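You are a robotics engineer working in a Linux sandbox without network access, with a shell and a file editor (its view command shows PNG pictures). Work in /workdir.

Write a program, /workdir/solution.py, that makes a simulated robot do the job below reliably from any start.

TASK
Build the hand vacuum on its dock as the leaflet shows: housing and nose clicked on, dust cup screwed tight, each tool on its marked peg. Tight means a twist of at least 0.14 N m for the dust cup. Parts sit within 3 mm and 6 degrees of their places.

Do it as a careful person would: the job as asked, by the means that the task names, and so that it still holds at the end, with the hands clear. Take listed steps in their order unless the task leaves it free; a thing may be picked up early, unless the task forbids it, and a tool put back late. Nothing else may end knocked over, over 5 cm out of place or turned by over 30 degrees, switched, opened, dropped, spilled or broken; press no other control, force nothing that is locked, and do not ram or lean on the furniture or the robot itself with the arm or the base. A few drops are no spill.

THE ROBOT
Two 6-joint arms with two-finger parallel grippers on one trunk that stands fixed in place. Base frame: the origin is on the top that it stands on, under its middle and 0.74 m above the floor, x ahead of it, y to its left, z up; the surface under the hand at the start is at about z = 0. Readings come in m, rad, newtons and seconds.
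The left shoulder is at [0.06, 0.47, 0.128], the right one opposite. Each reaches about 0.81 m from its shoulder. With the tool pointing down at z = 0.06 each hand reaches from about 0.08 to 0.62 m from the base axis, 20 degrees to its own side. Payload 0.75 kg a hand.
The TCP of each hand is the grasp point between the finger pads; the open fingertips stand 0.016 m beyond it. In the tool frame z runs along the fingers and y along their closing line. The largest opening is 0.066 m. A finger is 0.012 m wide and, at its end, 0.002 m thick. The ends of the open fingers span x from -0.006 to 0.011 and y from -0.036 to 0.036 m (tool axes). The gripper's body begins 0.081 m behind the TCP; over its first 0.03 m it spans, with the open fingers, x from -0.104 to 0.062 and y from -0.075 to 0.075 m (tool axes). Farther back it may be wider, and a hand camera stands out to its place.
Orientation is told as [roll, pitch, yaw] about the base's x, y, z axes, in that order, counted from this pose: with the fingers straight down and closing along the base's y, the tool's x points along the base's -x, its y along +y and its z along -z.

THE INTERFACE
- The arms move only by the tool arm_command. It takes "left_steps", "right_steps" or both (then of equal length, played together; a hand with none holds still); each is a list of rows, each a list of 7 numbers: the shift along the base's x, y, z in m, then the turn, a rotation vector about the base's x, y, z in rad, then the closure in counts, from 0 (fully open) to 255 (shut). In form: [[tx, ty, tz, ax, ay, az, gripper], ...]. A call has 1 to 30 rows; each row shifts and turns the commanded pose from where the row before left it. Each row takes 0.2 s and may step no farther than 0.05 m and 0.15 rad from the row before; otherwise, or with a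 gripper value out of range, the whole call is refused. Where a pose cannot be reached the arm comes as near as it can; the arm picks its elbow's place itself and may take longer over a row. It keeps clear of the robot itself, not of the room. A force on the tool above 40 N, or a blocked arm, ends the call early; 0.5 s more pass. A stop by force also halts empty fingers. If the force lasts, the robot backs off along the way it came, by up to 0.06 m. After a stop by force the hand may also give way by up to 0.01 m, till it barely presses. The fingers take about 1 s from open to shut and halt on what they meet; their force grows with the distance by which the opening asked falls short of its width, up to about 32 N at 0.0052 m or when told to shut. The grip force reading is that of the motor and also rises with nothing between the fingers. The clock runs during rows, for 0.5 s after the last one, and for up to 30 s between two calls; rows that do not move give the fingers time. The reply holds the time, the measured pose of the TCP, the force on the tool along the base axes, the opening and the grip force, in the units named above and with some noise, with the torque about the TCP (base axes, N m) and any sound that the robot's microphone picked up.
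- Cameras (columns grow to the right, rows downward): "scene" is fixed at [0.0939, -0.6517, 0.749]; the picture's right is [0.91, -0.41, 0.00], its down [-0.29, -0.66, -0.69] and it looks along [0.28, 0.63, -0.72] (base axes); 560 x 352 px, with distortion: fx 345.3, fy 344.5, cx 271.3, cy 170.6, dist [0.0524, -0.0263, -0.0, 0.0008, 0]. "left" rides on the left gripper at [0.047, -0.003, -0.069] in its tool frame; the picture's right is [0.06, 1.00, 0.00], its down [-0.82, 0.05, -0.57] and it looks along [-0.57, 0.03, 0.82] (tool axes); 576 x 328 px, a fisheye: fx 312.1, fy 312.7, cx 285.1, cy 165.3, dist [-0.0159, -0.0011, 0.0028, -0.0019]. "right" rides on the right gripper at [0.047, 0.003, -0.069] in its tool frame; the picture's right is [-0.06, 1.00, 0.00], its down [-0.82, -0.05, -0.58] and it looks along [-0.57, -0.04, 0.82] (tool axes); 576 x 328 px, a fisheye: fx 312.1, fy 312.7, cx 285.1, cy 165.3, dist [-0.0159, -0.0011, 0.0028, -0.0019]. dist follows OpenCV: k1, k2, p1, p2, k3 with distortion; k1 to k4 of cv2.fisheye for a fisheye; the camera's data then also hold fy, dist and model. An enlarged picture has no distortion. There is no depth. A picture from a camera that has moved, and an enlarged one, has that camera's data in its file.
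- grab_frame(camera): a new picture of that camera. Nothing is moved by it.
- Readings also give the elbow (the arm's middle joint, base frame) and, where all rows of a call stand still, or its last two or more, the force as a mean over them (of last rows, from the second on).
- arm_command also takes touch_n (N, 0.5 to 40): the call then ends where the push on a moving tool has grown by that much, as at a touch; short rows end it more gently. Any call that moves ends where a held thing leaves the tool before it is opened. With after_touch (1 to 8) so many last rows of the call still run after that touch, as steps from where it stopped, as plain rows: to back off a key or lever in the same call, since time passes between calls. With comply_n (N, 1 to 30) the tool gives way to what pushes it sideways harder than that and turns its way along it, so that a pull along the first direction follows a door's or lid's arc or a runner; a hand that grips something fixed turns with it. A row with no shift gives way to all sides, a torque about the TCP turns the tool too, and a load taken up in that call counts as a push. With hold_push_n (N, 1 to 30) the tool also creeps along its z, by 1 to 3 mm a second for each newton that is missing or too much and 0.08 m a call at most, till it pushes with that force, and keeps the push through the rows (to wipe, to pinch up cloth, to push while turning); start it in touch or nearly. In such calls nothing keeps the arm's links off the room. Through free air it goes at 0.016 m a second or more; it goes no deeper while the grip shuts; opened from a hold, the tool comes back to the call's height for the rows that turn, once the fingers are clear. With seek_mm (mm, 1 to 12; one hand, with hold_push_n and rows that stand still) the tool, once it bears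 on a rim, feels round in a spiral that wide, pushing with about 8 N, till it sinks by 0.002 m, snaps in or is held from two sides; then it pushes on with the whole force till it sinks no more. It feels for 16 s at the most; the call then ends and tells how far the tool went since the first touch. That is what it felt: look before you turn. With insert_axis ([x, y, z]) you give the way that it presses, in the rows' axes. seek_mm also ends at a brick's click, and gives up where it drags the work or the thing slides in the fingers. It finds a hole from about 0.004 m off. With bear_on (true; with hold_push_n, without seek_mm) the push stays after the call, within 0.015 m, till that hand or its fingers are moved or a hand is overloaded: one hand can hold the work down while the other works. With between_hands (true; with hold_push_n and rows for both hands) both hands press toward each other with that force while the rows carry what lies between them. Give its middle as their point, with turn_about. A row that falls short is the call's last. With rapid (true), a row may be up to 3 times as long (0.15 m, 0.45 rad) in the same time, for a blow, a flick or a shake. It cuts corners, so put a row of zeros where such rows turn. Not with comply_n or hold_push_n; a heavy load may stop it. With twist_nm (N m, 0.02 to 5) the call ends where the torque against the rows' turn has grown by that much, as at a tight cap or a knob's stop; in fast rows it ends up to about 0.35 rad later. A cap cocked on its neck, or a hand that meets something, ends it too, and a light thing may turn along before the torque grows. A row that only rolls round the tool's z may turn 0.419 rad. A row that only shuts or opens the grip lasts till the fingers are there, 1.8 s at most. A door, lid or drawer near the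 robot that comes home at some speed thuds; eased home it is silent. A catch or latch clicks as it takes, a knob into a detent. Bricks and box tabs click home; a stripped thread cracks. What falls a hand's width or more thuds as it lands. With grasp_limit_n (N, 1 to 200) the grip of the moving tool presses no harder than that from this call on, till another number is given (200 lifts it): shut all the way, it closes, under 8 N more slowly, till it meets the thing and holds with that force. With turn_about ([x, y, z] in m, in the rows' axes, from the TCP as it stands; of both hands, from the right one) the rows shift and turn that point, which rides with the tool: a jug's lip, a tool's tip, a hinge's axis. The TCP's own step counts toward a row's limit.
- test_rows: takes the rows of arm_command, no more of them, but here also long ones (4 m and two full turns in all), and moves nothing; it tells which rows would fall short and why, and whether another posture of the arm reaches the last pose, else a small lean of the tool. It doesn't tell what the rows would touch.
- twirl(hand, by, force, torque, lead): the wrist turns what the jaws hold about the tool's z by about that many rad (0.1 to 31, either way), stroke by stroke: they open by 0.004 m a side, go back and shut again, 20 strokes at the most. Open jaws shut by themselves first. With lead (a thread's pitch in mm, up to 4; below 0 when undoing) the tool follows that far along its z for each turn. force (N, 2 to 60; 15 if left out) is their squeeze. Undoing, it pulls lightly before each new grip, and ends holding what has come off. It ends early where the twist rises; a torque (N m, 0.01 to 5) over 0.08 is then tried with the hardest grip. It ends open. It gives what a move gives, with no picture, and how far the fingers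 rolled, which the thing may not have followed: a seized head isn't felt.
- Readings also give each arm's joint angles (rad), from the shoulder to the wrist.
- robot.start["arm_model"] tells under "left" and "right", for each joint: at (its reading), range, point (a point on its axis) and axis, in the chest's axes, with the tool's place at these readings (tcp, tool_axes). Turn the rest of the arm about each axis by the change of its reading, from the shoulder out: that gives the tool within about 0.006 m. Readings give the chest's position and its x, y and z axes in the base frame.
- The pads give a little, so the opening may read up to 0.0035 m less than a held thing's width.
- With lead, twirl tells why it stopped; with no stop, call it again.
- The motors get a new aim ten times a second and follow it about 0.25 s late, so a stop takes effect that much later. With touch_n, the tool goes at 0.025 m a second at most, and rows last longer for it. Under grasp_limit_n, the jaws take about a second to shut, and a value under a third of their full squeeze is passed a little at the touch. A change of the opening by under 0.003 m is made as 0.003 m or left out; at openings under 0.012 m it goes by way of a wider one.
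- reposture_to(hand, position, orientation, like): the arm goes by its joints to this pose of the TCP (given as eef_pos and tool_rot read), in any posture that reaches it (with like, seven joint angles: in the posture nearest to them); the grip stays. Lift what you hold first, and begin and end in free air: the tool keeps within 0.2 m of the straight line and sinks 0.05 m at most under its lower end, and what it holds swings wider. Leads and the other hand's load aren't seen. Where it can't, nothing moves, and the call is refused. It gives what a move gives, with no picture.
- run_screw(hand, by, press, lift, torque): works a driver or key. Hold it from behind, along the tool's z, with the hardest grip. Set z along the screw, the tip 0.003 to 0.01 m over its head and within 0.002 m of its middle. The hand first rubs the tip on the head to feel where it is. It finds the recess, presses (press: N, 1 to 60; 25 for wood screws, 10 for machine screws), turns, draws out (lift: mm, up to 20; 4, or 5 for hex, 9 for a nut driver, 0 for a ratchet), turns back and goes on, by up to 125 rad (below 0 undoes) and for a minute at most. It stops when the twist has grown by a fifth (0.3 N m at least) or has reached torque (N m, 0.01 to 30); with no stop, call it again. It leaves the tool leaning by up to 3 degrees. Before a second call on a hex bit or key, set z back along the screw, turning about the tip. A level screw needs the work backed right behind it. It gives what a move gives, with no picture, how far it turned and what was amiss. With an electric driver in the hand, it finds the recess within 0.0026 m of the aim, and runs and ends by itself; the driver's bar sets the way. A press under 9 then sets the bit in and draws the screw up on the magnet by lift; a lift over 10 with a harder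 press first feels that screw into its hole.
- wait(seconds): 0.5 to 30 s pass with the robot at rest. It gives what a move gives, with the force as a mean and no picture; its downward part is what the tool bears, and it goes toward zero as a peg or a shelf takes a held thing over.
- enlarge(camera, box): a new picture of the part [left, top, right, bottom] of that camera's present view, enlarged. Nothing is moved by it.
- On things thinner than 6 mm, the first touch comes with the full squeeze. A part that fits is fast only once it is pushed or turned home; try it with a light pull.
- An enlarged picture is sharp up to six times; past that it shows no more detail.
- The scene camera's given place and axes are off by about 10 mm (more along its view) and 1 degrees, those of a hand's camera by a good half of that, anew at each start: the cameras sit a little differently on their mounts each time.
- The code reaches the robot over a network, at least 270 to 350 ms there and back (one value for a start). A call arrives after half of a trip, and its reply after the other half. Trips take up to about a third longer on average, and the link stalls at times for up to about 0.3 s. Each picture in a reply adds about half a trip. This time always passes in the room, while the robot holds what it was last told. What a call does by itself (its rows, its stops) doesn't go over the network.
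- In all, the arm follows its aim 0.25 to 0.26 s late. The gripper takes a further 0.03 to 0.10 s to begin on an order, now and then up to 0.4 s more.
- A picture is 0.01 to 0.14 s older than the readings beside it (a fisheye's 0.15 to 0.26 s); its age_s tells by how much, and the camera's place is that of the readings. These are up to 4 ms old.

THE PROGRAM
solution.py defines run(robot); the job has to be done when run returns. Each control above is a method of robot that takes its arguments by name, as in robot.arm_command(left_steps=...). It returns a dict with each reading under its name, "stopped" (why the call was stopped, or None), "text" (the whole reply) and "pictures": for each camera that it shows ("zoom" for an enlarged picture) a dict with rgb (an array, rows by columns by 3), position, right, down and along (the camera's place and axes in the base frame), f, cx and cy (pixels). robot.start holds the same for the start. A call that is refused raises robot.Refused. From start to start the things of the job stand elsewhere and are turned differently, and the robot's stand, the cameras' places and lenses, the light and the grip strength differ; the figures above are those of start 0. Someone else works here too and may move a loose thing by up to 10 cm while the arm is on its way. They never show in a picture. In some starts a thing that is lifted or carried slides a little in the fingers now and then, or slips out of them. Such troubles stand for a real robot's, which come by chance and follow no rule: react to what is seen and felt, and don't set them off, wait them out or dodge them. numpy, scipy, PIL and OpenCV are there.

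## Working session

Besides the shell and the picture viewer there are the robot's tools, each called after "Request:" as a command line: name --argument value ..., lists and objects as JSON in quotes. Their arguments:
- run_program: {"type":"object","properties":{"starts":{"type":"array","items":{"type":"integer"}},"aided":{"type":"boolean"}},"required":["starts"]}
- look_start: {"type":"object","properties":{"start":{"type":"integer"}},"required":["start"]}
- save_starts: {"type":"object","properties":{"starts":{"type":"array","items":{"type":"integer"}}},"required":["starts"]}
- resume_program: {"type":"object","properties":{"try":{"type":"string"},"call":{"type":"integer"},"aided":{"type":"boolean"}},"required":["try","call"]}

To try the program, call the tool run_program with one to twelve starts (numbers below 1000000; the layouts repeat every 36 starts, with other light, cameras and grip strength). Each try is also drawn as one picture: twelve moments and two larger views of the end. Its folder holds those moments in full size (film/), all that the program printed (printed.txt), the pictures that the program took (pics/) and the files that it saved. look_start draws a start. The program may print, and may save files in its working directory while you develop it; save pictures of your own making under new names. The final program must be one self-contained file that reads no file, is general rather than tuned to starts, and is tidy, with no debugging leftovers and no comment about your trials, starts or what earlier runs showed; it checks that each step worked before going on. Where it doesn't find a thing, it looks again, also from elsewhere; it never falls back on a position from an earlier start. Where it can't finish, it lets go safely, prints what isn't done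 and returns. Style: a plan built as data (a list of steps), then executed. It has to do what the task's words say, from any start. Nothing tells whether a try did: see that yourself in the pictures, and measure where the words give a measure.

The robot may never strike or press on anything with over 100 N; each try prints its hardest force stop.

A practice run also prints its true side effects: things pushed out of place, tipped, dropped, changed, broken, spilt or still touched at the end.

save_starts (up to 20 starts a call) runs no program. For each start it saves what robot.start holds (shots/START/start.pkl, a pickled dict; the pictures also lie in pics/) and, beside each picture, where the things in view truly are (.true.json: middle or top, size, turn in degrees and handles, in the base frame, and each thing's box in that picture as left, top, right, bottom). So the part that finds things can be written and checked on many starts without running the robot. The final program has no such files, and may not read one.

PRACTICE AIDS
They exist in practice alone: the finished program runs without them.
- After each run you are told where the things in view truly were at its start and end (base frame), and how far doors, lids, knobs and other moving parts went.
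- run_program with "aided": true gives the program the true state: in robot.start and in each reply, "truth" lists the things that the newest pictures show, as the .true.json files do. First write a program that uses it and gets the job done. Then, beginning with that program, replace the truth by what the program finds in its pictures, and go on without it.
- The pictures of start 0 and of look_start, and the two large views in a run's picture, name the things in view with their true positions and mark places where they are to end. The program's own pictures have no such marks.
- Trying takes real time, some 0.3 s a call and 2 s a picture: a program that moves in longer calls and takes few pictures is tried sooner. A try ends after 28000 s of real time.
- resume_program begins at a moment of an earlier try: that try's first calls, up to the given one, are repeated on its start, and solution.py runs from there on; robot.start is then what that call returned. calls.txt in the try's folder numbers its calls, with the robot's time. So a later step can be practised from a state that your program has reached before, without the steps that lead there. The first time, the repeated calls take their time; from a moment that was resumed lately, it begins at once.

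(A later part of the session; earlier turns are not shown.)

```bash
cd /workdir && ls src dev runs | head -80 && wc -l src/*.py
```

```text
dev:
__pycache__
build.py
calib_fit.py
calib_model.py
colstat.py
core.py
data.py
dockfit.py
exp_a.py
exp_survey.py
fingfit.py
fit_prof.py
fric.py
gt.py
hooks.py
init_poses.py
leaffit.py
lib.py
mont.py
prof0.py
prof1.py
rough.py
sim.py
t_close.py
t_find.py
vis.py

runs:
003_start4
004_start1
005_start1
005_start5
005_start7
006_start1
006_start12
006_start13
006_start18
006_start19
006_start23
006_start30
007_start37
007_start48
007_start55
007_start56
008_start37
008_start48
009_start0
009_start37
010_start10
010_start14
010_start17
010_start21
010_start25
010_start26
010_start28
010_start29
010_start3
010_start35
010_start6
010_start7
011_start1
011_start13
011_start18
011_start4

src:
a_geometry.py
b_shapes.py
c_vision.py
d_arm.py
e_cell.py
f_calibration.py
g_finding.py
h_grips.py
i_plan.py
j_job.py
  173 src/a_geometry.py
  308 src/b_shapes.py
  220 src/c_vision.py
  181 src/d_arm.py
  139 src/e_cell.py
   85 src/f_calibration.py
  171 src/g_finding.py
  122 src/h_grips.py
   34 src/i_plan.py
  276 src/j_job.py
 1709 total
```

```bash
cd /workdir && cat src/a_geometry.py src/b_shapes.py
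```

```text
"""Builds the hand vacuum on its dock.

The hand cameras calibrate the arms on the dock and find the parts by fitting their
shapes to the edges in the pictures. PLAN lists the leaflet's steps. Each part is
taken (and set down again where no grip suits both ends), lined up over its place
under the eyes of both hands, put on, and looked at before the next step begins.
Lengths are in metres, except in the tables of shapes, which are in millimetres.
"""
import itertools
from collections import namedtuple
from dataclasses import dataclass
from functools import cache, cached_property

import cv2
import numpy as np
from scipy.optimize import least_squares
from scipy.spatial import ConvexHull
from scipy.spatial.distance import cdist
from scipy.spatial.transform import Rotation
from hooks import log, keep, dev  #DEV

cv2.setNumThreads(1)
MM, DEG = 1e-3, np.pi / 180
UP = np.array([0.0, 0.0, 1.0])
NOTHING = np.zeros((0, 3))
RANDOM = np.random.default_rng(0)


class Trouble(Exception):
    """A move or a look did not go as it should."""


class NoWay(Trouble):
    """No free way leads to a posture. Nothing has moved."""


# ---------------------------------------------------------------- geometry

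def norm(v):
    return np.sqrt(np.square(v).sum(-1))


def unit(v):
    return np.asarray(v) / (norm(v)[..., None] + 1e-12)


def wrap(angle, period=2 * np.pi):
    return (angle + period / 2) % period - period / 2


def grid(*axes):
    return np.array(list(itertools.product(*axes)), float)


def turn(vector):
    return Rotation.from_rotvec(vector).as_matrix()


def turn_of(axes):
    return Rotation.from_matrix(axes).as_rotvec()


def about(axis, angle):
    """Rotations about the coordinate axis 0, 1 or 2."""
    i, j = (axis + 1) % 3, (axis + 2) % 3
    R = np.zeros(np.shape(angle) + (3, 3))
    R[..., axis, axis] = 1
    R[..., i, i] = R[..., j, j] = np.cos(angle)
    R[..., j, i] = np.sin(angle)
    R[..., i, j] = -R[..., j, i]
    return R


def pose(position=(0, 0, 0), axes=np.eye(3)):
    T = np.zeros(np.broadcast_shapes(np.shape(position)[:-1], axes.shape[:-2]) + (4, 4))
    T[..., :3, :3], T[..., :3, 3], T[..., 3, 3] = axes, position, 1
    return T


def invert(T):
    return np.linalg.inv(T)


def carry(T, points):
    """Points of the frame T, told in the frame above it."""
    origin = T[..., :3, 3] if np.ndim(points) == 1 else T[..., None, :3, 3]
    return points @ np.swapaxes(T[..., :3, :3], -1, -2) + origin


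def local(T, points):
    return (points - T[:3, 3]) @ T[:3, :3]


def shifted(T, shift):
    return pose(T[..., :3, 3] + shift, T[..., :3, :3])


def nudged(T, step, pivot):
    """T turned by step[3:] about the pivot and shifted by step[:3]."""
    R = turn(step[3:])
    return pose(pivot + step[:3] + R @ (T[:3, 3] - pivot), R @ T[:3, :3])


def gap(goal, now, point=np.zeros(3)):
    """Shift of the point and turn that lead from one pose to the other."""
    return np.r_[carry(goal, point) - carry(now, point), turn_of(goal[:3, :3] @ now[:3, :3].T)]


def pointing(heading, tilt):
    """Axes of a tool that points along the heading, tilted up from straight down."""
    return about(2, heading) @ about(1, np.pi - tilt)


def lean(T):
    return np.arccos(np.clip(T[..., 2, 2], -1, 1))


def yaw(T):
    return np.arctan2(T[..., 1, 0], T[..., 0, 0])


# ---------------------------------------------------------------- kinematics

LOWEST = np.array([-3.0, -1.7, 0.15, -2.95, 0.25, -2.95])
HIGHEST = np.array([3.0, 1.17, 3.0, 2.95, 2.1, 2.95])
UPPER_ARM, FOREARM, HAND = np.array([0.06, 0.0, 0.3]), 0.3, 0.2


def shoulder(side):
    return np.array([0.06, 0.47 * side, 0.128])


def links(side, q):
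    """Tool pose, elbow, wrist and joint axes. Side is 1 for the left arm, -1 for the right."""
    waist = about(2, -side * q[..., 0])
    elbow = shoulder(side) + waist @ about(1, q[..., 1]) @ UPPER_ARM
    forearm = waist @ about(1, q[..., 1] + q[..., 2]) @ about(2, -side * q[..., 3])
    wrist = elbow + FOREARM * forearm[..., 2]
    tool = forearm @ about(1, q[..., 4]) @ about(2, -side * q[..., 5])
    axes = np.stack([-side * waist[..., 2], waist[..., 1], waist[..., 1],
                     -side * forearm[..., 2], forearm[..., 1], -side * tool[..., 2]], -2)
    return pose(wrist + HAND * tool[..., 2], tool), elbow, wrist, axes


def forward(side, q):
    return links(side, q)[0]


def jacobian(side, q, point=np.zeros(3)):
    tool, elbow, wrist, axes = links(side, q)
    pivots = np.array([shoulder(side)] * 2 + [elbow] * 2 + [wrist] * 2)
    return np.c_[np.cross(axes, carry(tool, point) - pivots), axes].T


def inverse(side, T):
    """Joint angles for tool poses, NaN where a pose is out of reach."""
    d = T[..., :3, 3] - HAND * T[..., :3, 2] - shoulder(side)
    upper, crank = norm(UPPER_ARM), np.arctan2(UPPER_ARM[0], UPPER_ARM[2])
    cosine = (norm(d) ** 2 - upper ** 2 - FOREARM ** 2) / (2 * upper * FOREARM)
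    bend = np.arccos(np.clip(cosine, -1, 1))
    waist = np.arctan2(d[..., 1], d[..., 0])
    lift = (np.arctan2(norm(d[..., :2]), d[..., 2]) - crank
            - np.arctan2(FOREARM * np.sin(bend), upper + FOREARM * cosine))
    M = about(1, -(lift + bend + crank)) @ about(2, -waist) @ T[..., :3, :3]
    q = np.stack([-side * waist, lift, bend + crank,
                  -side * np.arctan2(M[..., 1, 2], M[..., 0, 2]), lean(M),
                  -side * np.arctan2(M[..., 2, 1], -M[..., 2, 0])], -1)
    reached = (abs(cosine) < 0.975) & (q > LOWEST).all(-1) & (q < HIGHEST).all(-1)
    return np.where(reached[..., None], q, np.nan)


def reachable(q):
    return np.isfinite(q[..., 0])


# ---------------------------------------------------------------- shapes
# A shape tells, in its own frame, which edges an eye sees (as points and tangents),
# which points it hides from an eye, and how far points are from it.

PAINTS = {  # ranges of brightness, red over green, green over blue (logarithms, 0 is the board), roughness
    'plain': [(-0.68, 1.5), (-0.15, 0.15), (-0.2, 0.15)],
    'mesh': [(-0.9, 1.5), (-0.05, 0.05), (-0.12, 0.06), (0.4, 9)],
    'dark': [(-9, -0.52), (-0.2, 0.15), (-0.2, 0.15)],
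    'white': [(0.1, 1.5), (-0.06, 0.04), (-0.1, 0.05)],
    'teal': [(-9, 0.3), (-9, -0.16), (-0.3, 0.1)],
    'yellow': [(-9, 0.4), (0.1, 0.48), (0.55, 9)],
    'orange': [(-9, 0.4), (0.42, 9), (0.1, 1.1)],
    'tan': [(-9, -0.2), (0.14, 0.55), (0.1, 0.6)]}
SPOT = 6 * MM


class Shape:
    def bound(self, corners):
        self.corners = corners
        self.middle = (corners.min(0) + corners.max(0)) / 2
        self.radius = norm(corners - self.middle).max()

    def sketch(self, eye):
        """A few edge points with tangents and weights, and a few spots with their paints."""
        points, tangents = self.edges(eye, self.radius / 11)
        return points, tangents, np.ones(len(points)), np.zeros((0, 3)), np.zeros(0, int)


def along_lines(lines, step):
    points, tangents = [np.zeros((0, 3))], [np.zeros((0, 3))]
    for a, b in lines:
        count = max(1, int(norm(b - a) / step + 0.5))
        points.append(a + np.outer((np.arange(count) + 0.5) / count, b - a))
        tangents.append(np.tile(unit(b - a), (count, 1)))
    return np.vstack(points), np.vstack(tangents)


class Turned(Shape):
    """A body of revolution from rings (radius, height[, stretch along y]) round its section."""

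    def __init__(self, rings, paints=()):
        self.paints, self.sketches = paints, {}
        self.rings = np.array([(*ring, 0)[:3] for ring in rings], float) * MM
        r, z, stretch = self.rings.T
        self.height, self.round = z.max(), not stretch.any()
        order = np.argsort(z)
        self.stretch = z[order], np.maximum.accumulate(stretch[order])
        section = np.zeros((int(self.height * 1e4) + 22, int(r.max() * 1e4) + 12), np.uint8)
        outline = np.c_[np.where(r > 0, r, -MM), z + MM] * 1e4
        cv2.fillPoly(section, [outline.round().astype(np.int32)], 1)
        self.solid = cv2.erode(section, np.ones((4, 4), np.uint8)) > 0
        filled = np.maximum.accumulate(section[:, ::-1], 1)[::5, ::-5]
        free = 1 - np.pad(filled, ((140, 140), (0, 140)))
        self.distances = (cv2.distanceTransform(free, cv2.DIST_L2, 5)
                          - cv2.distanceTransform(1 - free, cv2.DIST_L2, 5)) * 0.5 * MM
        self.bound(np.vstack([self.ring(k, np.arange(12) * np.pi / 6) for k in range(len(r))]))

    def ring(self, k, angle):
        r, z, stretch = self.rings[k % len(self.rings)]
        sine = np.sin(angle)
        return np.stack([r * np.cos(angle), r * sine + stretch * np.sign(sine), z + 0 * angle], -1)

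    def radial(self, x, y, z):
        return np.hypot(x, y if self.round else np.maximum(abs(y) - np.interp(z, *self.stretch), 0))

    def distance(self, points):
        x, y, z = np.moveaxis(points, -1, 0)
        rows, columns = self.distances.shape
        return self.distances[np.clip(z * 2e3 + 142.5, 0, rows - 1).astype(int),
                              np.minimum(self.radial(x, y, z) * 2e3, columns - 1).astype(int)]

    def hides(self, points, eye):
        ray, offset = unit(eye - points), self.middle - points
        ahead = (offset * ray).sum(1)
        half = np.sqrt(np.maximum(ahead ** 2 - norm(offset) ** 2 + self.radius ** 2, 0))
        hidden = (half > 0) & (ahead + half > 0)
        near, far = np.maximum(ahead - half, 0.3 * MM)[hidden], (ahead + half)[hidden]
        t = (near[:, None] + np.outer(far - near, np.linspace(0, 1, 90) ** 1.3)).astype(np.float32)
        points, ray = points[hidden].astype(np.float32), ray[hidden].astype(np.float32)
        hidden[hidden] = self.fills(*(points[:, k, None] + t * ray[:, k, None] for k in range(3))).any(1)
        return hidden

    def fills(self, x, y, z):
        rows, columns = self.solid.shape
        return self.solid[np.clip(z * 1e4 + 10.5, 0, rows - 1).astype(int),
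                          np.minimum(self.radial(x, y, z) * 1e4 + 0.5, columns - 1).astype(int)]

    def sketch(self, eye):
        sight = unit(eye - self.middle)
        heading = np.arctan2(sight[1], sight[0])
        key = round(np.arccos(sight[2]) / 0.12), 0 if self.round else round(heading / 0.2)
        if key not in self.sketches:
            axes = about(2, key[1] * 0.2) @ about(1, key[0] * 0.12)
            self.sketches[key] = *self.outline(axes), *self.painted_spots(axes)
        points, tangents, weights, spots, paints = self.sketches[key]
        R = about(2, -heading * self.round)
        return points @ R, tangents @ R, weights, spots @ R, paints

    def outline(self, axes):
        """Edges seen against the last of the axes. Those that run together share their weight."""
        points, tangents = self.edges(self.middle + 0.35 * axes[:, 2], SPOT)
        flat, runs = points @ axes[:, :2], tangents @ axes[:, :2]
        apart, ways = flat[:, None] - flat, unit(runs)
        along, across = (apart * ways).sum(2), (apart * ways[:, ::-1] * (1, -1)).sum(2)
        crowd = np.exp(-np.pi * (along / SPOT) ** 2 - (across / (3 * MM)) ** 2) * (ways @ ways.T) ** 4
        return points, tangents, norm(runs) / np.maximum(crowd @ norm(runs), 1)

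    def painted_spots(self, axes):
        across = np.arange(-self.radius, self.radius, SPOT)
        depths = np.outer(np.linspace(self.radius, -self.radius, 120), UP)
        rays = self.middle + (grid(across, across, [0])[:, None] + depths) @ axes.T
        hits = self.fills(*np.moveaxis(rays, -1, 0))
        spots = rays[hits.any(1), hits.argmax(1)[hits.any(1)]]
        paints = np.zeros(len(spots), int)
        for name, bottom, top, radius in self.paints:
            paints[(spots[:, 2] > bottom * MM) & (spots[:, 2] < top * MM)
                   & (self.radial(*spots.T) < radius * MM)] = list(PAINTS).index(name)
        return spots, paints

    def edges(self, eye, step):
        points, tangents, lines = [], [], []
        around = np.linspace(0, 2 * np.pi, 181)
        for k, (r, z, stretch) in enumerate(self.rings):
            if r == 0:
                continue
            count = 2 * max(4, int(np.pi * r / step))
            angle = (np.arange(count) + 0.5) * 2 * np.pi / count
            points.append(self.ring(k, angle))
            tangents.append(np.c_[-np.sin(angle), np.cos(angle), 0 * angle])
            if stretch > step:
                lines += [np.array([(x, -stretch, z), (x, stretch, z)]) for x in (r, -r)]
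            rise = self.rings[(k + 1) % len(self.rings)] - self.rings[k]
            if rise[1] > 0.5 * MM and r + rise[0] > 0:
                level = self.rings[k] + rise * (eye[2] - z) / rise[1]
                facing = (eye[0] * np.cos(around) + eye[1] * np.sin(around)
                          - level[0] - level[2] * abs(np.sin(around)))
                for j in np.flatnonzero(facing[:-1] * facing[1:] < 0):
                    limb = around[j] + around[1] * facing[j] / (facing[j] - facing[j + 1])
                    lines.append((self.ring(k, limb), self.ring(k + 1, limb)))
        straight = along_lines(lines, step)
        points, tangents = np.vstack(points + [straight[0]]), np.vstack(tangents + [straight[1]])
        seen = ~self.hides(points, eye)
        return points[seen], tangents[seen]


class Hull(Shape):
    """A convex body round some corners, with the straight edges that show on it."""

    def __init__(self, corners, lines=()):
        self.bound(np.array(corners, float) * MM)
        self.planes = np.unique(ConvexHull(self.corners).equations.round(6), axis=0)
        self.lines = np.array(lines, float) * MM

    def distance(self, points):
        return (points @ self.planes[:, :3].T + self.planes[:, 3]).max(-1)

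    def hides(self, points, eye):
        out = points @ self.planes[:, :3].T + self.planes[:, 3] + 0.5 * MM
        slope = (eye - points) @ self.planes[:, :3].T + 1e-12
        enter = np.where(slope < 0, -out / slope, 0).max(1, initial=0)
        return enter < np.where(slope > 0, -out / slope, 1).min(1, initial=1)

    def edges(self, eye, step):
        return along_lines(self.lines, step)


class Slab(Hull):
    """A box whose edges are rounded."""

    def __init__(self, length, width, bottom, top, rounding):
        super().__init__(grid((-length / 2, length / 2), (-width / 2, width / 2), (bottom, top)))
        self.rounding = rounding * MM
        self.core = self.corners.max(0) - self.middle - self.rounding

    def hides(self, points, eye):
        return super().hides(points + UP * self.rounding, eye)

    def edges(self, eye, step):
        lines = []
        for k, a, b, way in itertools.product(range(3), *[(1, -1)] * 3):
            run, signs = np.eye(3)[k], np.roll([0, a, b], k)
            centre = self.middle + self.core * signs
            sight = (eye - centre) * (1 - run)
            sine = min(1, self.rounding / norm(sight))
            normal = sine * unit(sight) + way * np.sqrt(1 - sine ** 2) * np.cross(run, unit(sight))
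            if (normal * signs).min() >= 0 and normal[2] > -0.5:
                lines.append(centre + self.rounding * normal + np.outer((-1, 1), run * self.core))
        return along_lines(lines, step)


class Group(Shape):
    """Shapes that belong together, each with its pose."""

    def __init__(self, members):
        self.members = members
        self.bound(np.vstack([carry(T, shape.corners) for shape, T in members]))

    def distance(self, points):
        return np.min([shape.distance(local(T, points)) for shape, T in self.members], 0)

    def hides(self, points, eye, but=None):
        hidden = np.zeros(len(points), bool)
        for k, (shape, T) in enumerate(self.members):
            if k != but:
                hidden |= shape.hides(local(T, points), local(T, eye))
        return hidden

    def edges(self, eye, step):
        points, tangents = [], []
        for k, (shape, T) in enumerate(self.members):
            own, runs = shape.edges(local(T, eye), step)
            seen = ~self.hides(carry(T, own), eye, but=k)
            points.append(carry(T, own[seen]))
            tangents.append(runs[seen] @ T[:3, :3].T)
        return np.vstack(points), np.vstack(tangents)


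@dataclass(eq=False)
class Thing:
    name: str
    shape: Shape
    pose: np.ndarray

    @property
    def centre(self):
        return carry(self.pose, self.shape.middle)

    def at(self, where):
        return Thing(self.name, self.shape, where)


# The gripper, in the tool frame. A finger's y counts from its inner face.
FINGER_LEVELS = [(16, -2, 10, 0, 2), (8, -5, 11, 0.5, 5), (0, -8, 12, 1, 9), (-10, -11, 14, 2, 13),
                 (-21, -15, 17, 3, 18), (-33, -20, 23, 4, 23), (-45, -24, 30, 5, 27),
                 (-58, -28, 28, 6, 29), (-76, -20, 20, 6, 29)]  # z, range of x, range of y
FINGER_POINTS = np.vstack([grid((x0, (x0 + x1) / 2, x1), (y0, y1), (z,))
                           for z, x0, x1, y0, y1 in FINGER_LEVELS])
FINGER = Hull(FINGER_POINTS, [[(8.7, 0, 15.1), (-0.4, -0.2, 14.7)],
                              [(-1.5, 0, 13.8), (-14.2, 3.6, -20.6)],
                              [(8.7, 1.8, 14.7), (15.6, 17.5, -20.3)]])
PALM = Group([(Hull(grid(*box)), pose()) for box in (
    [(-22, 25), (-77, 77), (-102, -77)], [(-42, 25), (-35, 35), (-230, -102)],
    [(-115, -42), (-25, 25), (-145, -100)])])
PALM_BALLS = np.vstack([grid((-8, 12), np.linspace(-64, 64, 7), (-90,), (16,)),
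                        [(50, 0, -87, 17), (-88, 0, -122, 31), (-55, 0, -128, 20),
                         (-10, 0, -128, 40), (0, 0, -168, 42), (0, 0, -205, 42)]]) * MM
WIDEST = 66 * MM


def finger_points(opening):
    one = FINGER_POINTS * MM + np.multiply.outer(opening, (0, 0.5, 0))[..., None, :]
    return np.concatenate([one, one * (1, -1, 1)], -2)


def fingers(opening):
    return Group([(FINGER, pose((0, way * opening / 2, 0), np.diag([1.0, way, 1.0])))
                  for way in (1, -1)])


# The dock: its origin is on the board, its x runs from the socket to the pegs.
SOCKET_AT = np.array([-65, 0, 16]) * MM
PEGS_AT = np.array([(2.15, 8, 16), (47.15, 8, 16), (92.15, 8, 16)]) * MM
SOCKET = Turned([(0, -2), (33, -0.1), (33, 16), (31, 18), (27.6, 18), (25.6, 16), (25.6, 0),
                 (14, 0), (12, 0), (6, 0), (4, 0), (0, 0)])
PEG = Turned([(0, -0.1), (9.5, -0.1), (9.5, 16), (7.5, 18), (0, 18)])
DOCK = Group([(Slab(240, 100, 1.5, 15.9, 4.85), pose()), (SOCKET, pose(SOCKET_AT))]
             + [(PEG, pose(place)) for place in PEGS_AT])
BOARD_TOP = 12 * MM
BOARD = Slab(320, 780, 0, 12, 0.5)
CARD = [(48, 210, 265), (-96, 210, 3), (-96, -210, 3), (48, -210, 265)]
LEAFLET = Hull(CARD + [(96, 210, 0), (96, -210, 0)], list(zip(CARD, CARD[1:])))

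# The parts stand on z = 0. Each has its rings, and paints from one height to another, out to a radius.
PARTS = {
    'battery handle': Turned(
        [(0, 0), (23, 0), (25, 2), (25, 58), (21.5, 58), (21.5, 68.8), (20.5, 70), (19.7, 70),
         (18.5, 68.8), (18.5, 58), (18.5, 45.5), (0, 45.5)], [('teal', -1, 58, 99), ('dark', 58, 99, 99)]),
    'fan motor': Turned(
        [(0, 0), (16.5, 0), (18, 1.5), (18, 22), (18, 30.2), (20.5, 30.2), (20.5, 36), (18.5, 38), (0, 38)],
        [('tan', 22, 30, 99), ('dark', 30, 99, 99), ('plain', 30, 99, 12)]),
    'motor housing': Turned(
        [(23.2, 0), (25, 0), (25, 48), (22, 48), (22, 59), (19.3, 59), (19.3, 48), (5, 48), (5, 80),
         (3.3, 82), (0, 82), (0, 44), (22, 44), (22, 1.2)], [('dark', -1, 59, 99)]),
    'foam filter': Turned(
        [(6.5, 0), (17.4, 0), (18.6, 1.1), (18.6, 20.9), (17.4, 22), (5.5, 22), (5.5, 1.1)], [('yellow', -1, 99, 99)]),
    'pleated filter': Turned(
        [(7, 0), (16.5, 0), (16.5, 4), (15.9, 4), (13.9, 32), (14.5, 32), (14.5, 35), (13.5, 36), (0, 36),
         (0, 20), (5.5, 20), (5.5, 1.5)], [('orange', -1, 4, 99), ('orange', 32, 99, 99)]),
    'mesh shroud': Turned(
        [(20.6, 0), (21.4, 0), (21.4, 50), (19.4, 52), (0, 52), (0, 50), (19.4, 50), (19.4, 1.2)],
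        [('mesh', 10, 42, 99), ('dark', 2, 51, 20)]),
    'dust cup': Turned(
        [(22.4, 0), (25, 0), (25, 11.8), (25, 72), (25, 75), (12, 75), (12, 85.8), (10.8, 87), (9, 87),
         (9, 72), (22.4, 72)], [('teal', -1, 12, 99), ('teal', 72, 99, 99)]),
    'nose cone': Turned(
        [(12.8, 0), (24, 0), (24, 8), (20, 12.5), (9.5, 22), (9.5, 35.2), (8.7, 36), (7, 36), (7, 12.5),
         (12.1, 12.5), (12.1, 0.9)], [('white', -1, 99, 99)]),
    'slot nozzle': Turned(
        [(11, 0), (13, 0), (13, 24), (4.1, 85, 7.1), (2.4, 85, 7.1), (10, 24), (10, 1)], [('dark', -1, 99, 99)]),
    'dusting brush': Turned(
        [(11, 0), (13, 0), (13, 24), (17, 30), (17, 34), (16.2, 34), (17, 52), (10, 52), (10, 24), (10, 1)],
        [('dark', -1, 34, 99), ('tan', 34, 99, 99)]),
    'wide nozzle': Turned(
        [(11, 0), (13, 0), (13, 24), (6.2, 58, 22), (4.6, 58, 22), (10, 24), (10, 1)], [('dark', -1, 99, 99)]),
}
LYING = dict(zip(PARTS, (90, 87, 90, 90, 93, 90, 90, 116, 94, 87, 100)))  # degrees from upright
```

```bash
cd /workdir && cat src/c_vision.py src/d_arm.py
```

```text
# ---------------------------------------------------------------- pictures

class View:
    """An enlarged picture of a hand camera, with the pose that it was taken from."""

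    def __init__(self, picture, arm):
        self.rgb, self.focal = picture['rgb'], picture['f']
        self.centre = np.array([picture['cx'], picture['cy']])
        self.size = np.array(self.rgb.shape[1::-1])
        self.arm, self.readings, self.pose = arm, arm.readings, arm.pose @ arm.mount
        self.blockers = [hand.outline() for hand in arm.cell.arms]
        self.fields = {}

    def recalibrate(self):
        """Takes over what has been learnt about the arm since the picture was taken."""
        tool = forward(self.arm.side, self.readings + self.arm.offsets)
        self.pose, self.blockers[self.arm.cell.arms.index(self.arm)].pose = tool @ self.arm.mount, tool

    @property
    def eye(self):
        return self.pose[:3, 3]

    @property
    def lens(self):
        return np.c_[np.diag([self.focal] * 3)[:, :2], np.r_[self.centre, 1]] @ self.pose[:3, :3].T

    def project(self, points):
        v = local(self.pose, points)
        return self.centre + self.focal * v[..., :2] / np.maximum(v[..., 2:], MM)

    def on_level(self, pixels, z):
        rays = np.c_[(pixels - self.centre) / self.focal, np.ones(len(pixels))] @ self.pose[:3, :3].T
        return self.eye + rays * (z - self.eye[2]) / np.minimum(rays[:, 2:], -1e-3)

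    def shows(self, points, others=()):
        pixels = self.project(points)
        seen = ((pixels > 3) & (pixels < self.size - 4)).all(1)
        seen[seen] = ~hidden(points[seen], self.eye, (*self.blockers, *others))
        return seen

    def field(self, blur=None):
        """Edge directions as doubled-angle vectors: raw, or saturated and blurred."""
        if not self.fields:
            image = cv2.GaussianBlur(np.log(self.rgb.astype(np.float32) + 25), (0, 0), 1.0)
            gx, gy = (cv2.Sobel(image, -1, *order, scale=1 / 8) for order in ((1, 0), (0, 1)))
            total = np.ones((1, 3), np.float32)
            raw = cv2.GaussianBlur(np.dstack([cv2.transform(gx * gx - gy * gy, total),
                                              cv2.transform(2 * gx * gy, total)]), (0, 0), 0.7)
            power = np.hypot(raw[..., 0], raw[..., 1])
            self.grain = float(2.5 * np.sqrt(np.median(power[::4, ::4])) + 0.004)
            self.fields = {None: raw, 0: raw / (power + self.grain ** 2)[..., None]}
        if blur not in self.fields:
            self.fields[blur] = cv2.GaussianBlur(self.fields[0], (0, 0), blur) * (1 + blur / 3)
        return self.fields[blur]

    def open_ground(self, things):
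        """A mask of the pixels that show neither a hand nor one of the things."""
        columns, rows = self.size // 6
        pixels = (grid(range(rows), range(columns))[:, ::-1] + 0.5) * self.size / (columns, rows)
        seen = self.shows(self.on_level(np.clip(pixels, 4, self.size - 5), -6 * MM), things)
        mask = cv2.erode(seen.reshape(rows, columns).astype(np.float32), np.ones((3, 3)))
        return cv2.resize(mask, tuple(self.size))

    @cached_property
    def unhidden(self):
        return self.open_ground(())

    @cached_property
    def paints(self):
        """How well each pixel has each paint (0 to 1), with the board's grey for a measure."""
        image = cv2.GaussianBlur(np.log(self.rgb.astype(np.float32) + 8), (0, 0), 1.0)[::2, ::2]
        ground = grid(np.arange(0.2, 0.48, 0.015), np.arange(-0.36, 0.37, 0.015), [BOARD_TOP])
        ground = self.project(ground[self.shows(ground)]) / 2
        grey = sample(image, ground) if len(ground) > 25 else image[self.unhidden[::2, ::2] > 0.5] - 0.18
        red, green, blue = np.moveaxis(image - np.median(grey, 0), -1, 0)
        rough = cv2.GaussianBlur(norm(self.field(0)[::2, ::2]), (0, 0), 1.5)
        traits = (red + green + blue) / 3, red - green, green - blue, rough
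        return np.array([np.min([np.clip(0.5 + np.minimum(trait - low, high - trait) / soft, 0, 1)
                                 for trait, (low, high), soft in zip(traits, ranges, (0.3, 0.04, 0.08, 0.6))], 0)
                         for ranges in PAINTS.values()], np.float32)

    @cached_property
    def tones(self):
        """What each pixel says for (1) or against (-1) each paint, one paint under the other."""
        tones = (2 * self.paints - 1) * self.unhidden[::2, ::2]
        tones[0] = np.minimum(tones[0], 0.15)
        return np.vstack(tones)

    def lines(self, blur):
        """The field without the hands, and their mask."""
        if ('lines', blur) not in self.fields:
            self.fields['lines', blur] = np.dstack([self.field(blur), np.ones_like(self.unhidden)]) * self.unhidden[..., None]
        return self.fields['lines', blur]

    def trace(self, thing, others=(), spacing=5):
        """The thing's visible edges: points, pixels, normals in the picture, and weights."""
        pixel = norm(thing.centre - self.eye) / self.focal
        points, tangents = thing.shape.edges(local(thing.pose, self.eye), spacing * pixel)
        points, tangents = carry(thing.pose, points), tangents @ thing.pose[:3, :3].T
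        seen = self.shows(points, [other for other in others if other.name != thing.name])
        points, tangents = points[seen], tangents[seen]
        pixels = self.project(points)
        runs = (self.project(points + 0.1 * pixel * tangents) - pixels) * 10
        return points, pixels, unit(runs[:, ::-1] * (-1, 1)), np.minimum(norm(runs), 1)

    def match(self, pixels, normals, reach):
        """Offset and strength of the best edge across each pixel."""
        offsets = np.arange(-reach - 1, reach + 1.01, 0.5)
        raw = sample(self.field(), pixels[:, None] + offsets[:, None] * normals[:, None])
        across = np.sqrt(np.maximum((raw * doubled(normals)[:, None]).sum(2), 0))
        across = cv2.GaussianBlur(across, (5, 1), 1.0)
        aligned = np.minimum(across / (np.sqrt(norm(raw)) + 1e-9), 1) ** 6
        before, here, after = across[:, :-2], across[:, 1:-1], across[:, 2:]
        strength = ((here > before) & (here >= after)) * aligned[:, 1:-1] / (
            1 + (self.grain / (here + 1e-9)) ** 2)
        best = np.arange(len(pixels)), np.argmax(
            strength * np.exp(-0.5 * (offsets[1:-1] / (0.6 * reach)) ** 2), 1)
        bend = np.minimum(before[best] - 2 * here[best] + after[best], -1e-9)
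        fine = np.clip(0.25 * (before[best] - after[best]) / bend, -0.25, 0.25)
        return offsets[1:-1][best[1]] + fine, strength[best]

    def gradient(self, points, normals):
        """How far each point's pixel goes along its normal for a shift of the point."""
        v = local(self.pose, points)
        return (self.focal / v[:, 2:] * np.c_[normals, -(normals * v[:, :2]).sum(1) / v[:, 2]]
                @ self.pose[:3, :3].T)


def hidden(points, eye, things):
    behind, rays = np.zeros(len(points), bool), unit(points - eye)
    for thing in things:
        offset = thing.centre - eye
        test = ~behind & (norm(offset - rays * (rays @ offset)[:, None]) < thing.shape.radius)
        if test.any():
            behind[test] = thing.shape.hides(local(thing.pose, points[test]), local(thing.pose, eye))
    return behind


def sample(image, pixels):
    flat = pixels.reshape(-1, pixels.shape[-2], 2).astype(np.float32)
    return cv2.remap(image, flat, None, cv2.INTER_LINEAR).reshape(*pixels.shape[:-1], -1)


def doubled(normals):
    x, y = normals[..., 0], normals[..., 1]
    return np.stack([x * x - y * y, 2 * x * y], -1).astype(np.float32)


def spread(across, up, tilt, spin):
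    """How unsure a pose is, in millimetres and degrees."""
    return np.array([across * MM, across * MM, up * MM, tilt * DEG, tilt * DEG, spin * DEG]) + 1e-7


def search(view, thing, unsure, others=(), tries=1200, rounds=4):
    """Moves the thing to where its edges meet the picture's best, by sampling ever closer."""
    root, lens = np.diag(unsure), view.lens
    for _ in range(rounds):
        points, _, normals, weights = view.trace(thing, others, spacing=10)
        if len(points) < 8:
            return
        centre = thing.centre
        width = view.focal / norm(centre - view.eye) * norm(root[:2]).max()
        blur = next((b for b in (8, 4, 2, 1) if b <= width / 3), 0)
        steps = RANDOM.standard_normal((tries, 6)) @ root.T
        steps[0] = 0
        maps = np.dstack([lens @ turn(steps[:, 3:]), (centre - view.eye + steps[:, :3]) @ lens.T])
        arms = np.c_[points - centre, np.ones(len(points))].T.astype(np.float32)
        x, y, z = (maps[:, k].astype(np.float32) @ arms for k in range(3))
        found, wanted = cv2.remap(view.field(blur), x / z, y / z, cv2.INTER_LINEAR), doubled(normals)
        agree = np.maximum(found[..., 0] * wanted[:, 0] + found[..., 1] * wanted[:, 1], 0)
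        best = steps[np.argsort(-(agree * np.sqrt(agree)) @ weights.astype(np.float32))[:25]]
        thing.pose = nudged(thing.pose, best[:1 if blur > 2 else 3].mean(0), centre)
        root = np.linalg.cholesky(0.5 * np.cov(best.T) + 0.12 * root @ root.T)


def fit(views, things, unsure, others=(), reaches=(6, 4, 3, 2, 1.5), priors=None):
    """Moves the things, and all views but the first, till the edges meet.

    Returns how well each thing's edges are met (0 to 1) in each view.
    """
    sigma = np.concatenate(list(unsure) + [spread(0, 0, 0, 0)]
                           + [spread(1.5, 1.5, 0.3, 0.3)] * (len(views) - 1))
    priors = [*(priors or [thing.pose for thing in things]), *(view.pose for view in views)]
    scores = np.zeros((len(things), len(views)))
    for reach in reaches:
        pivots = [thing.centre for thing in things] + [view.eye for view in views]
        blocks = {}
        for (k, thing), (i, view) in itertools.product(enumerate(things), enumerate(views)):
            points, pixels, normals, weights = view.trace(thing, [*things, *others])
            if len(points) >= 8:
                slope, rows = view.gradient(points, normals), np.zeros((len(points), len(sigma)))
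                for index, way in ((k, 1), (len(things) + i, -1)):
                    rows[:, 6 * index:6 * index + 6] = way * np.c_[
                        slope, np.cross(points - pivots[index], slope)]
                blocks[k, i] = (rows, *view.match(pixels, normals, reach), weights)
        if not blocks:
            break
        rows, offsets, strengths, weights = map(np.concatenate, zip(*blocks.values()))
        pull = np.concatenate([gap(prior, item.pose, local(item.pose, pivot)) for prior, item, pivot
                               in zip(priors, [*things, *views], pivots)])
        step = np.zeros(len(sigma))
        for _ in range(3):
            trust = 0.5 * weights * strengths / (1 + ((offsets - rows @ step) / (0.4 * reach)) ** 2)
            step = np.linalg.solve(rows.T @ (trust[:, None] * rows) + np.diag(sigma ** -2),
                                   rows.T @ (trust * offsets) + pull / sigma ** 2)
        for item, own, pivot in zip([*things, *views], step.reshape(-1, 6), pivots):
            item.pose = nudged(item.pose, own, pivot)
        for key, (rows, offsets, strengths, weights) in blocks.items():
            met = strengths * np.exp(-0.5 * ((offsets - rows @ step) / 0.9) ** 2)
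            scores[key] = met @ weights / (weights.sum() + 5)
    return scores


def locate(view, thing, unsure, others=()):
    """Finds a thing near where it is thought to be; returns how well its edges are met."""
    prior = thing.pose
    search(view, thing, unsure, others)
    return fit([view], [thing], [unsure], others, priors=[prior])[0, 0]


# ---------------------------------------------------------------- an arm

STIFFNESS = np.array([100.0, 228, 187, 102, 131, 33])  # N m per rad
FRICTION = np.array([4.3, 10, 8, 1.2, 1.3, 5]) * 1e-3  # rad that a joint trails its aim
LEVERS = np.array([0.55, 0.55, 0.45, 0.25, 0.25, 0.12])  # m that the hand sweeps per rad
TOOL_DOWN = np.diag([-1.0, 1, -1])
FRAME = np.array([576, 328])


class Arm:
    def __init__(self, cell, name):
        self.cell, self.name, self.side = cell, name, 1 if name == 'left' else -1
        picture = cell.robot.start['pictures'][name]
        self.lens = {key: picture[key] for key in ('f', 'cx', 'cy')}
        axes = turn(turn_of(np.c_[picture['right'], picture['down'], picture['along']]))
        self.offsets = np.zeros(6)
        self.mount = self.given_mount = invert(self.pose) @ pose(picture['position'], axes)
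        self.aim, self.aim_known = self.readings, False
        self.way, self.trim = np.zeros(6), np.zeros(6)
        self.closure, self.spare, self.load, self.grasp = 0, WIDEST, None, None

    @property
    def readings(self):
        return np.delete(self.cell.state[self.name + '_joint angles'], 2)

    @property
    def joints(self):
        return self.readings + self.offsets

    @property
    def pose(self):
        return forward(self.side, self.joints)

    @property
    def opening(self):
        return self.cell.state[self.name + '_grip_width']

    @property
    def wrench(self):
        state = self.cell.state
        return np.r_[state.get(self.name + '_mean force', state[self.name + '_contact_force']),
                     state[self.name + '_moment']]

    @property
    def other(self):
        return next(arm for arm in self.cell.arms if arm is not self)

    @property
    def cargo(self):
        """Corners of what the hand holds, in the tool frame."""
        return carry(invert(self.grasp), self.load.shape.corners) if self.load else NOTHING

    def outline(self):
        shape = Group([(fingers(self.opening), pose()), (PALM, pose())])
        return Thing(self.name, shape, self.pose)

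    def balls(self, q, opening, cargo=NOTHING):
        """Centres and radii of balls that cover the fingers, the cargo and the arm."""
        tool, elbow, wrist, _ = links(self.side, q)
        rest = np.vstack([cargo, PALM_BALLS[:, :3]])
        hand = np.concatenate([carry(tool, finger_points(opening)), carry(tool, rest)], -2)
        part = np.linspace(0.2, 1, 5)[:, None]
        limbs = [a[..., None, :] + part * (b - a)[..., None, :]
                 for a, b in ((wrist, elbow), (elbow, shoulder(self.side)))]
        radii = np.r_[np.zeros(hand.shape[-2] - len(PALM_BALLS)), PALM_BALLS[:, 3], [0.042] * 10]
        return np.concatenate([hand] + limbs, -2), radii

    def sag(self, q):
        """How far each joint's aim must lead to bear the arm's weight."""
        return -jacobian(self.side, q)[2] * np.array([0, -0.04, -0.025, -0.058, -0.035, 0])

    def aim_for(self, q):
        return q - self.offsets + self.sag(q) + self.way * FRICTION + self.trim

    def send(self, aims, hold=2, **options):
        """Leads the motors through these joint angles."""
        rows = []
        for aim in aims:
            step = gap(forward(self.side, aim), forward(self.side, self.aim))
            count = int(max(norm(step[:3]) / 0.049, norm(step[3:]) / 0.149)) + 1
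            rows += [[*(step / count).tolist(), self.closure]] * count
            self.aim = aim
        rows += [[0, 0, 0, 0, 0, 0, self.closure]] * hold
        for first in range(0, len(rows), 30):
            steps = {self.name + '_steps': rows[first:first + 30]}
            stopped = self.cell.call('arm_command', **steps, **options)['stopped']
            if stopped:
                self.aim, self.aim_known = self.readings, False
                self.way = np.zeros(6)
                raise Trouble(f'the {self.name} arm was stopped: {stopped}')

    def follow(self, route, speed=0.2, hold=2):
        """Moves smoothly through joint angles, at up to this many metres a second."""
        route = np.vstack([self.joints, route])
        route = np.vstack([route[:1]] + [np.linspace(a, b, int(abs(b - a).max() / 0.05) + 2)[1:]
                                         for a, b in zip(route, route[1:])])
        tool = forward(self.side, route)
        turns = turn_of(tool[1:, :3, :3] @ tool[:-1, :3, :3].transpose(0, 2, 1))
        lengths = np.r_[0, np.cumsum(1e-9 + np.max([
            norm(np.diff(tool[:, :3, 3], axis=0)), 0.32 * norm(turns),
            0.25 * abs(np.diff(route, axis=0)).max(1)], 0))]
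        count = int(lengths[-1] / (0.2 * speed) + 2)
        pace = np.minimum(np.minimum(np.arange(count) + 1, np.arange(count, 0, -1)), 2)
        marks = np.cumsum(pace) / pace.sum() * lengths[-1]
        if lengths[-1] > 0.06:
            self.trim = np.zeros(6)
        aims, last = [], route[0]
        for mark in marks:
            q = np.array([np.interp(mark, lengths, column) for column in route.T])
            moves = abs(q - last) > 1e-3
            self.way, last = np.where(moves, np.sign(q - last), self.way), np.where(moves, q, last)
            aims.append(self.aim_for(q))
        self.send(aims, hold)

    def line(self, goal, start=None):
        """Joint angles along the straight way to a pose."""
        start = self.pose if start is None else start
        step = gap(goal, start)
        count = int(max(norm(step[:3]) / 0.01, norm(step[3:]) / 0.06)) + 1
        return inverse(self.side, np.array([nudged(start, step * k / count, start[:3, 3])
                                            for k in range(1, count + 1)]))

    def slide(self, goal, speed=0.08, hold=2):
        route = self.line(goal)
        if not reachable(route).all():
            raise Trouble(f'the {self.name} arm does not reach')
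        self.follow(route, speed, hold)

    def settle(self, goal, point=np.zeros(3), within=(0.4, 1.0, 0.7), rounds=4):
        """Brings a point of the tool onto its goal, within (mm across, mm up, degrees).

        The big joints stick, so the wrist makes up for what little they are off.
        """
        weights = 1 / spread(*within, 2 * within[2])
        for _ in range(rounds):
            q = self.joints
            error = gap(goal, forward(self.side, q), point) * weights
            log('     settle', (error / weights * np.repeat([1e3, 1 / DEG], 3)).round(1))  #DEV
            if abs(error).max() < 1:
                break
            slopes = jacobian(self.side, q, point) * weights[:, None]
            free = abs(np.linalg.solve(slopes, error)) > (2.5e-3, 2.5e-3, 2.5e-3, 0, 0, 8e-3)
            step = np.zeros(6)
            step[free] = np.linalg.lstsq(slopes[:, free], error, rcond=None)[0]
            moves = abs(step) > 0.7e-3
            onward = moves & (np.sign(step) == self.way)
            self.way = np.where(moves, np.sign(step), self.way)
            aim = np.where(onward, self.aim + step, self.aim_for(q + step))
            self.trim += np.where(onward, aim - self.aim_for(q + step), 0)
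            self.send([np.where(moves, aim, self.aim)])

    def reset_aim(self):
        """Tells the robot the whole commanded pose, which rows only shift. Needs free air."""
        aim = self.aim_for(self.joints)
        T = forward(self.side, aim)
        angles = Rotation.from_matrix(T[:3, :3] @ TOOL_DOWN).as_euler('xyz')
        try:
            self.cell.call('reposture_to', hand=self.name, position=T[:3, 3].tolist(),
                           orientation=angles.tolist(), like=np.insert(aim, 2, 0).tolist())
            self.aim, self.aim_known = aim, True
        except self.cell.robot.Refused:
            self.aim_known = False

    def jaws(self, opening, force=200):
        self.closure = int(np.clip((WIDEST - opening) / WIDEST * 255, 0, 255))
        self.send([], hold=1, grasp_limit_n=force)

    def picture(self, point=None, half=None):
        """An enlarged picture that spans so far round a point, or the middle of the view."""
        middle, size = np.array([self.lens['cx'], FRAME[1] / 2]), FRAME[1] / 2
        if point is not None:
            v = local(self.pose @ self.mount, point)
            angle = np.arctan2(norm(v[:2]), v[2])
            size = np.clip(self.lens['f'] * np.arctan2(half, norm(v)), 30, 190)
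            middle = (self.lens['cx'], self.lens['cy']) + self.lens['f'] * angle * unit(v[:2])
        halves = np.minimum(size, FRAME / 2)
        middle = np.clip(middle, halves, FRAME - halves)
        box = np.r_[middle - halves, middle + halves].tolist()
        return View(self.cell.call('enlarge', camera=self.name, box=box)['pictures']['zoom'], self)
```

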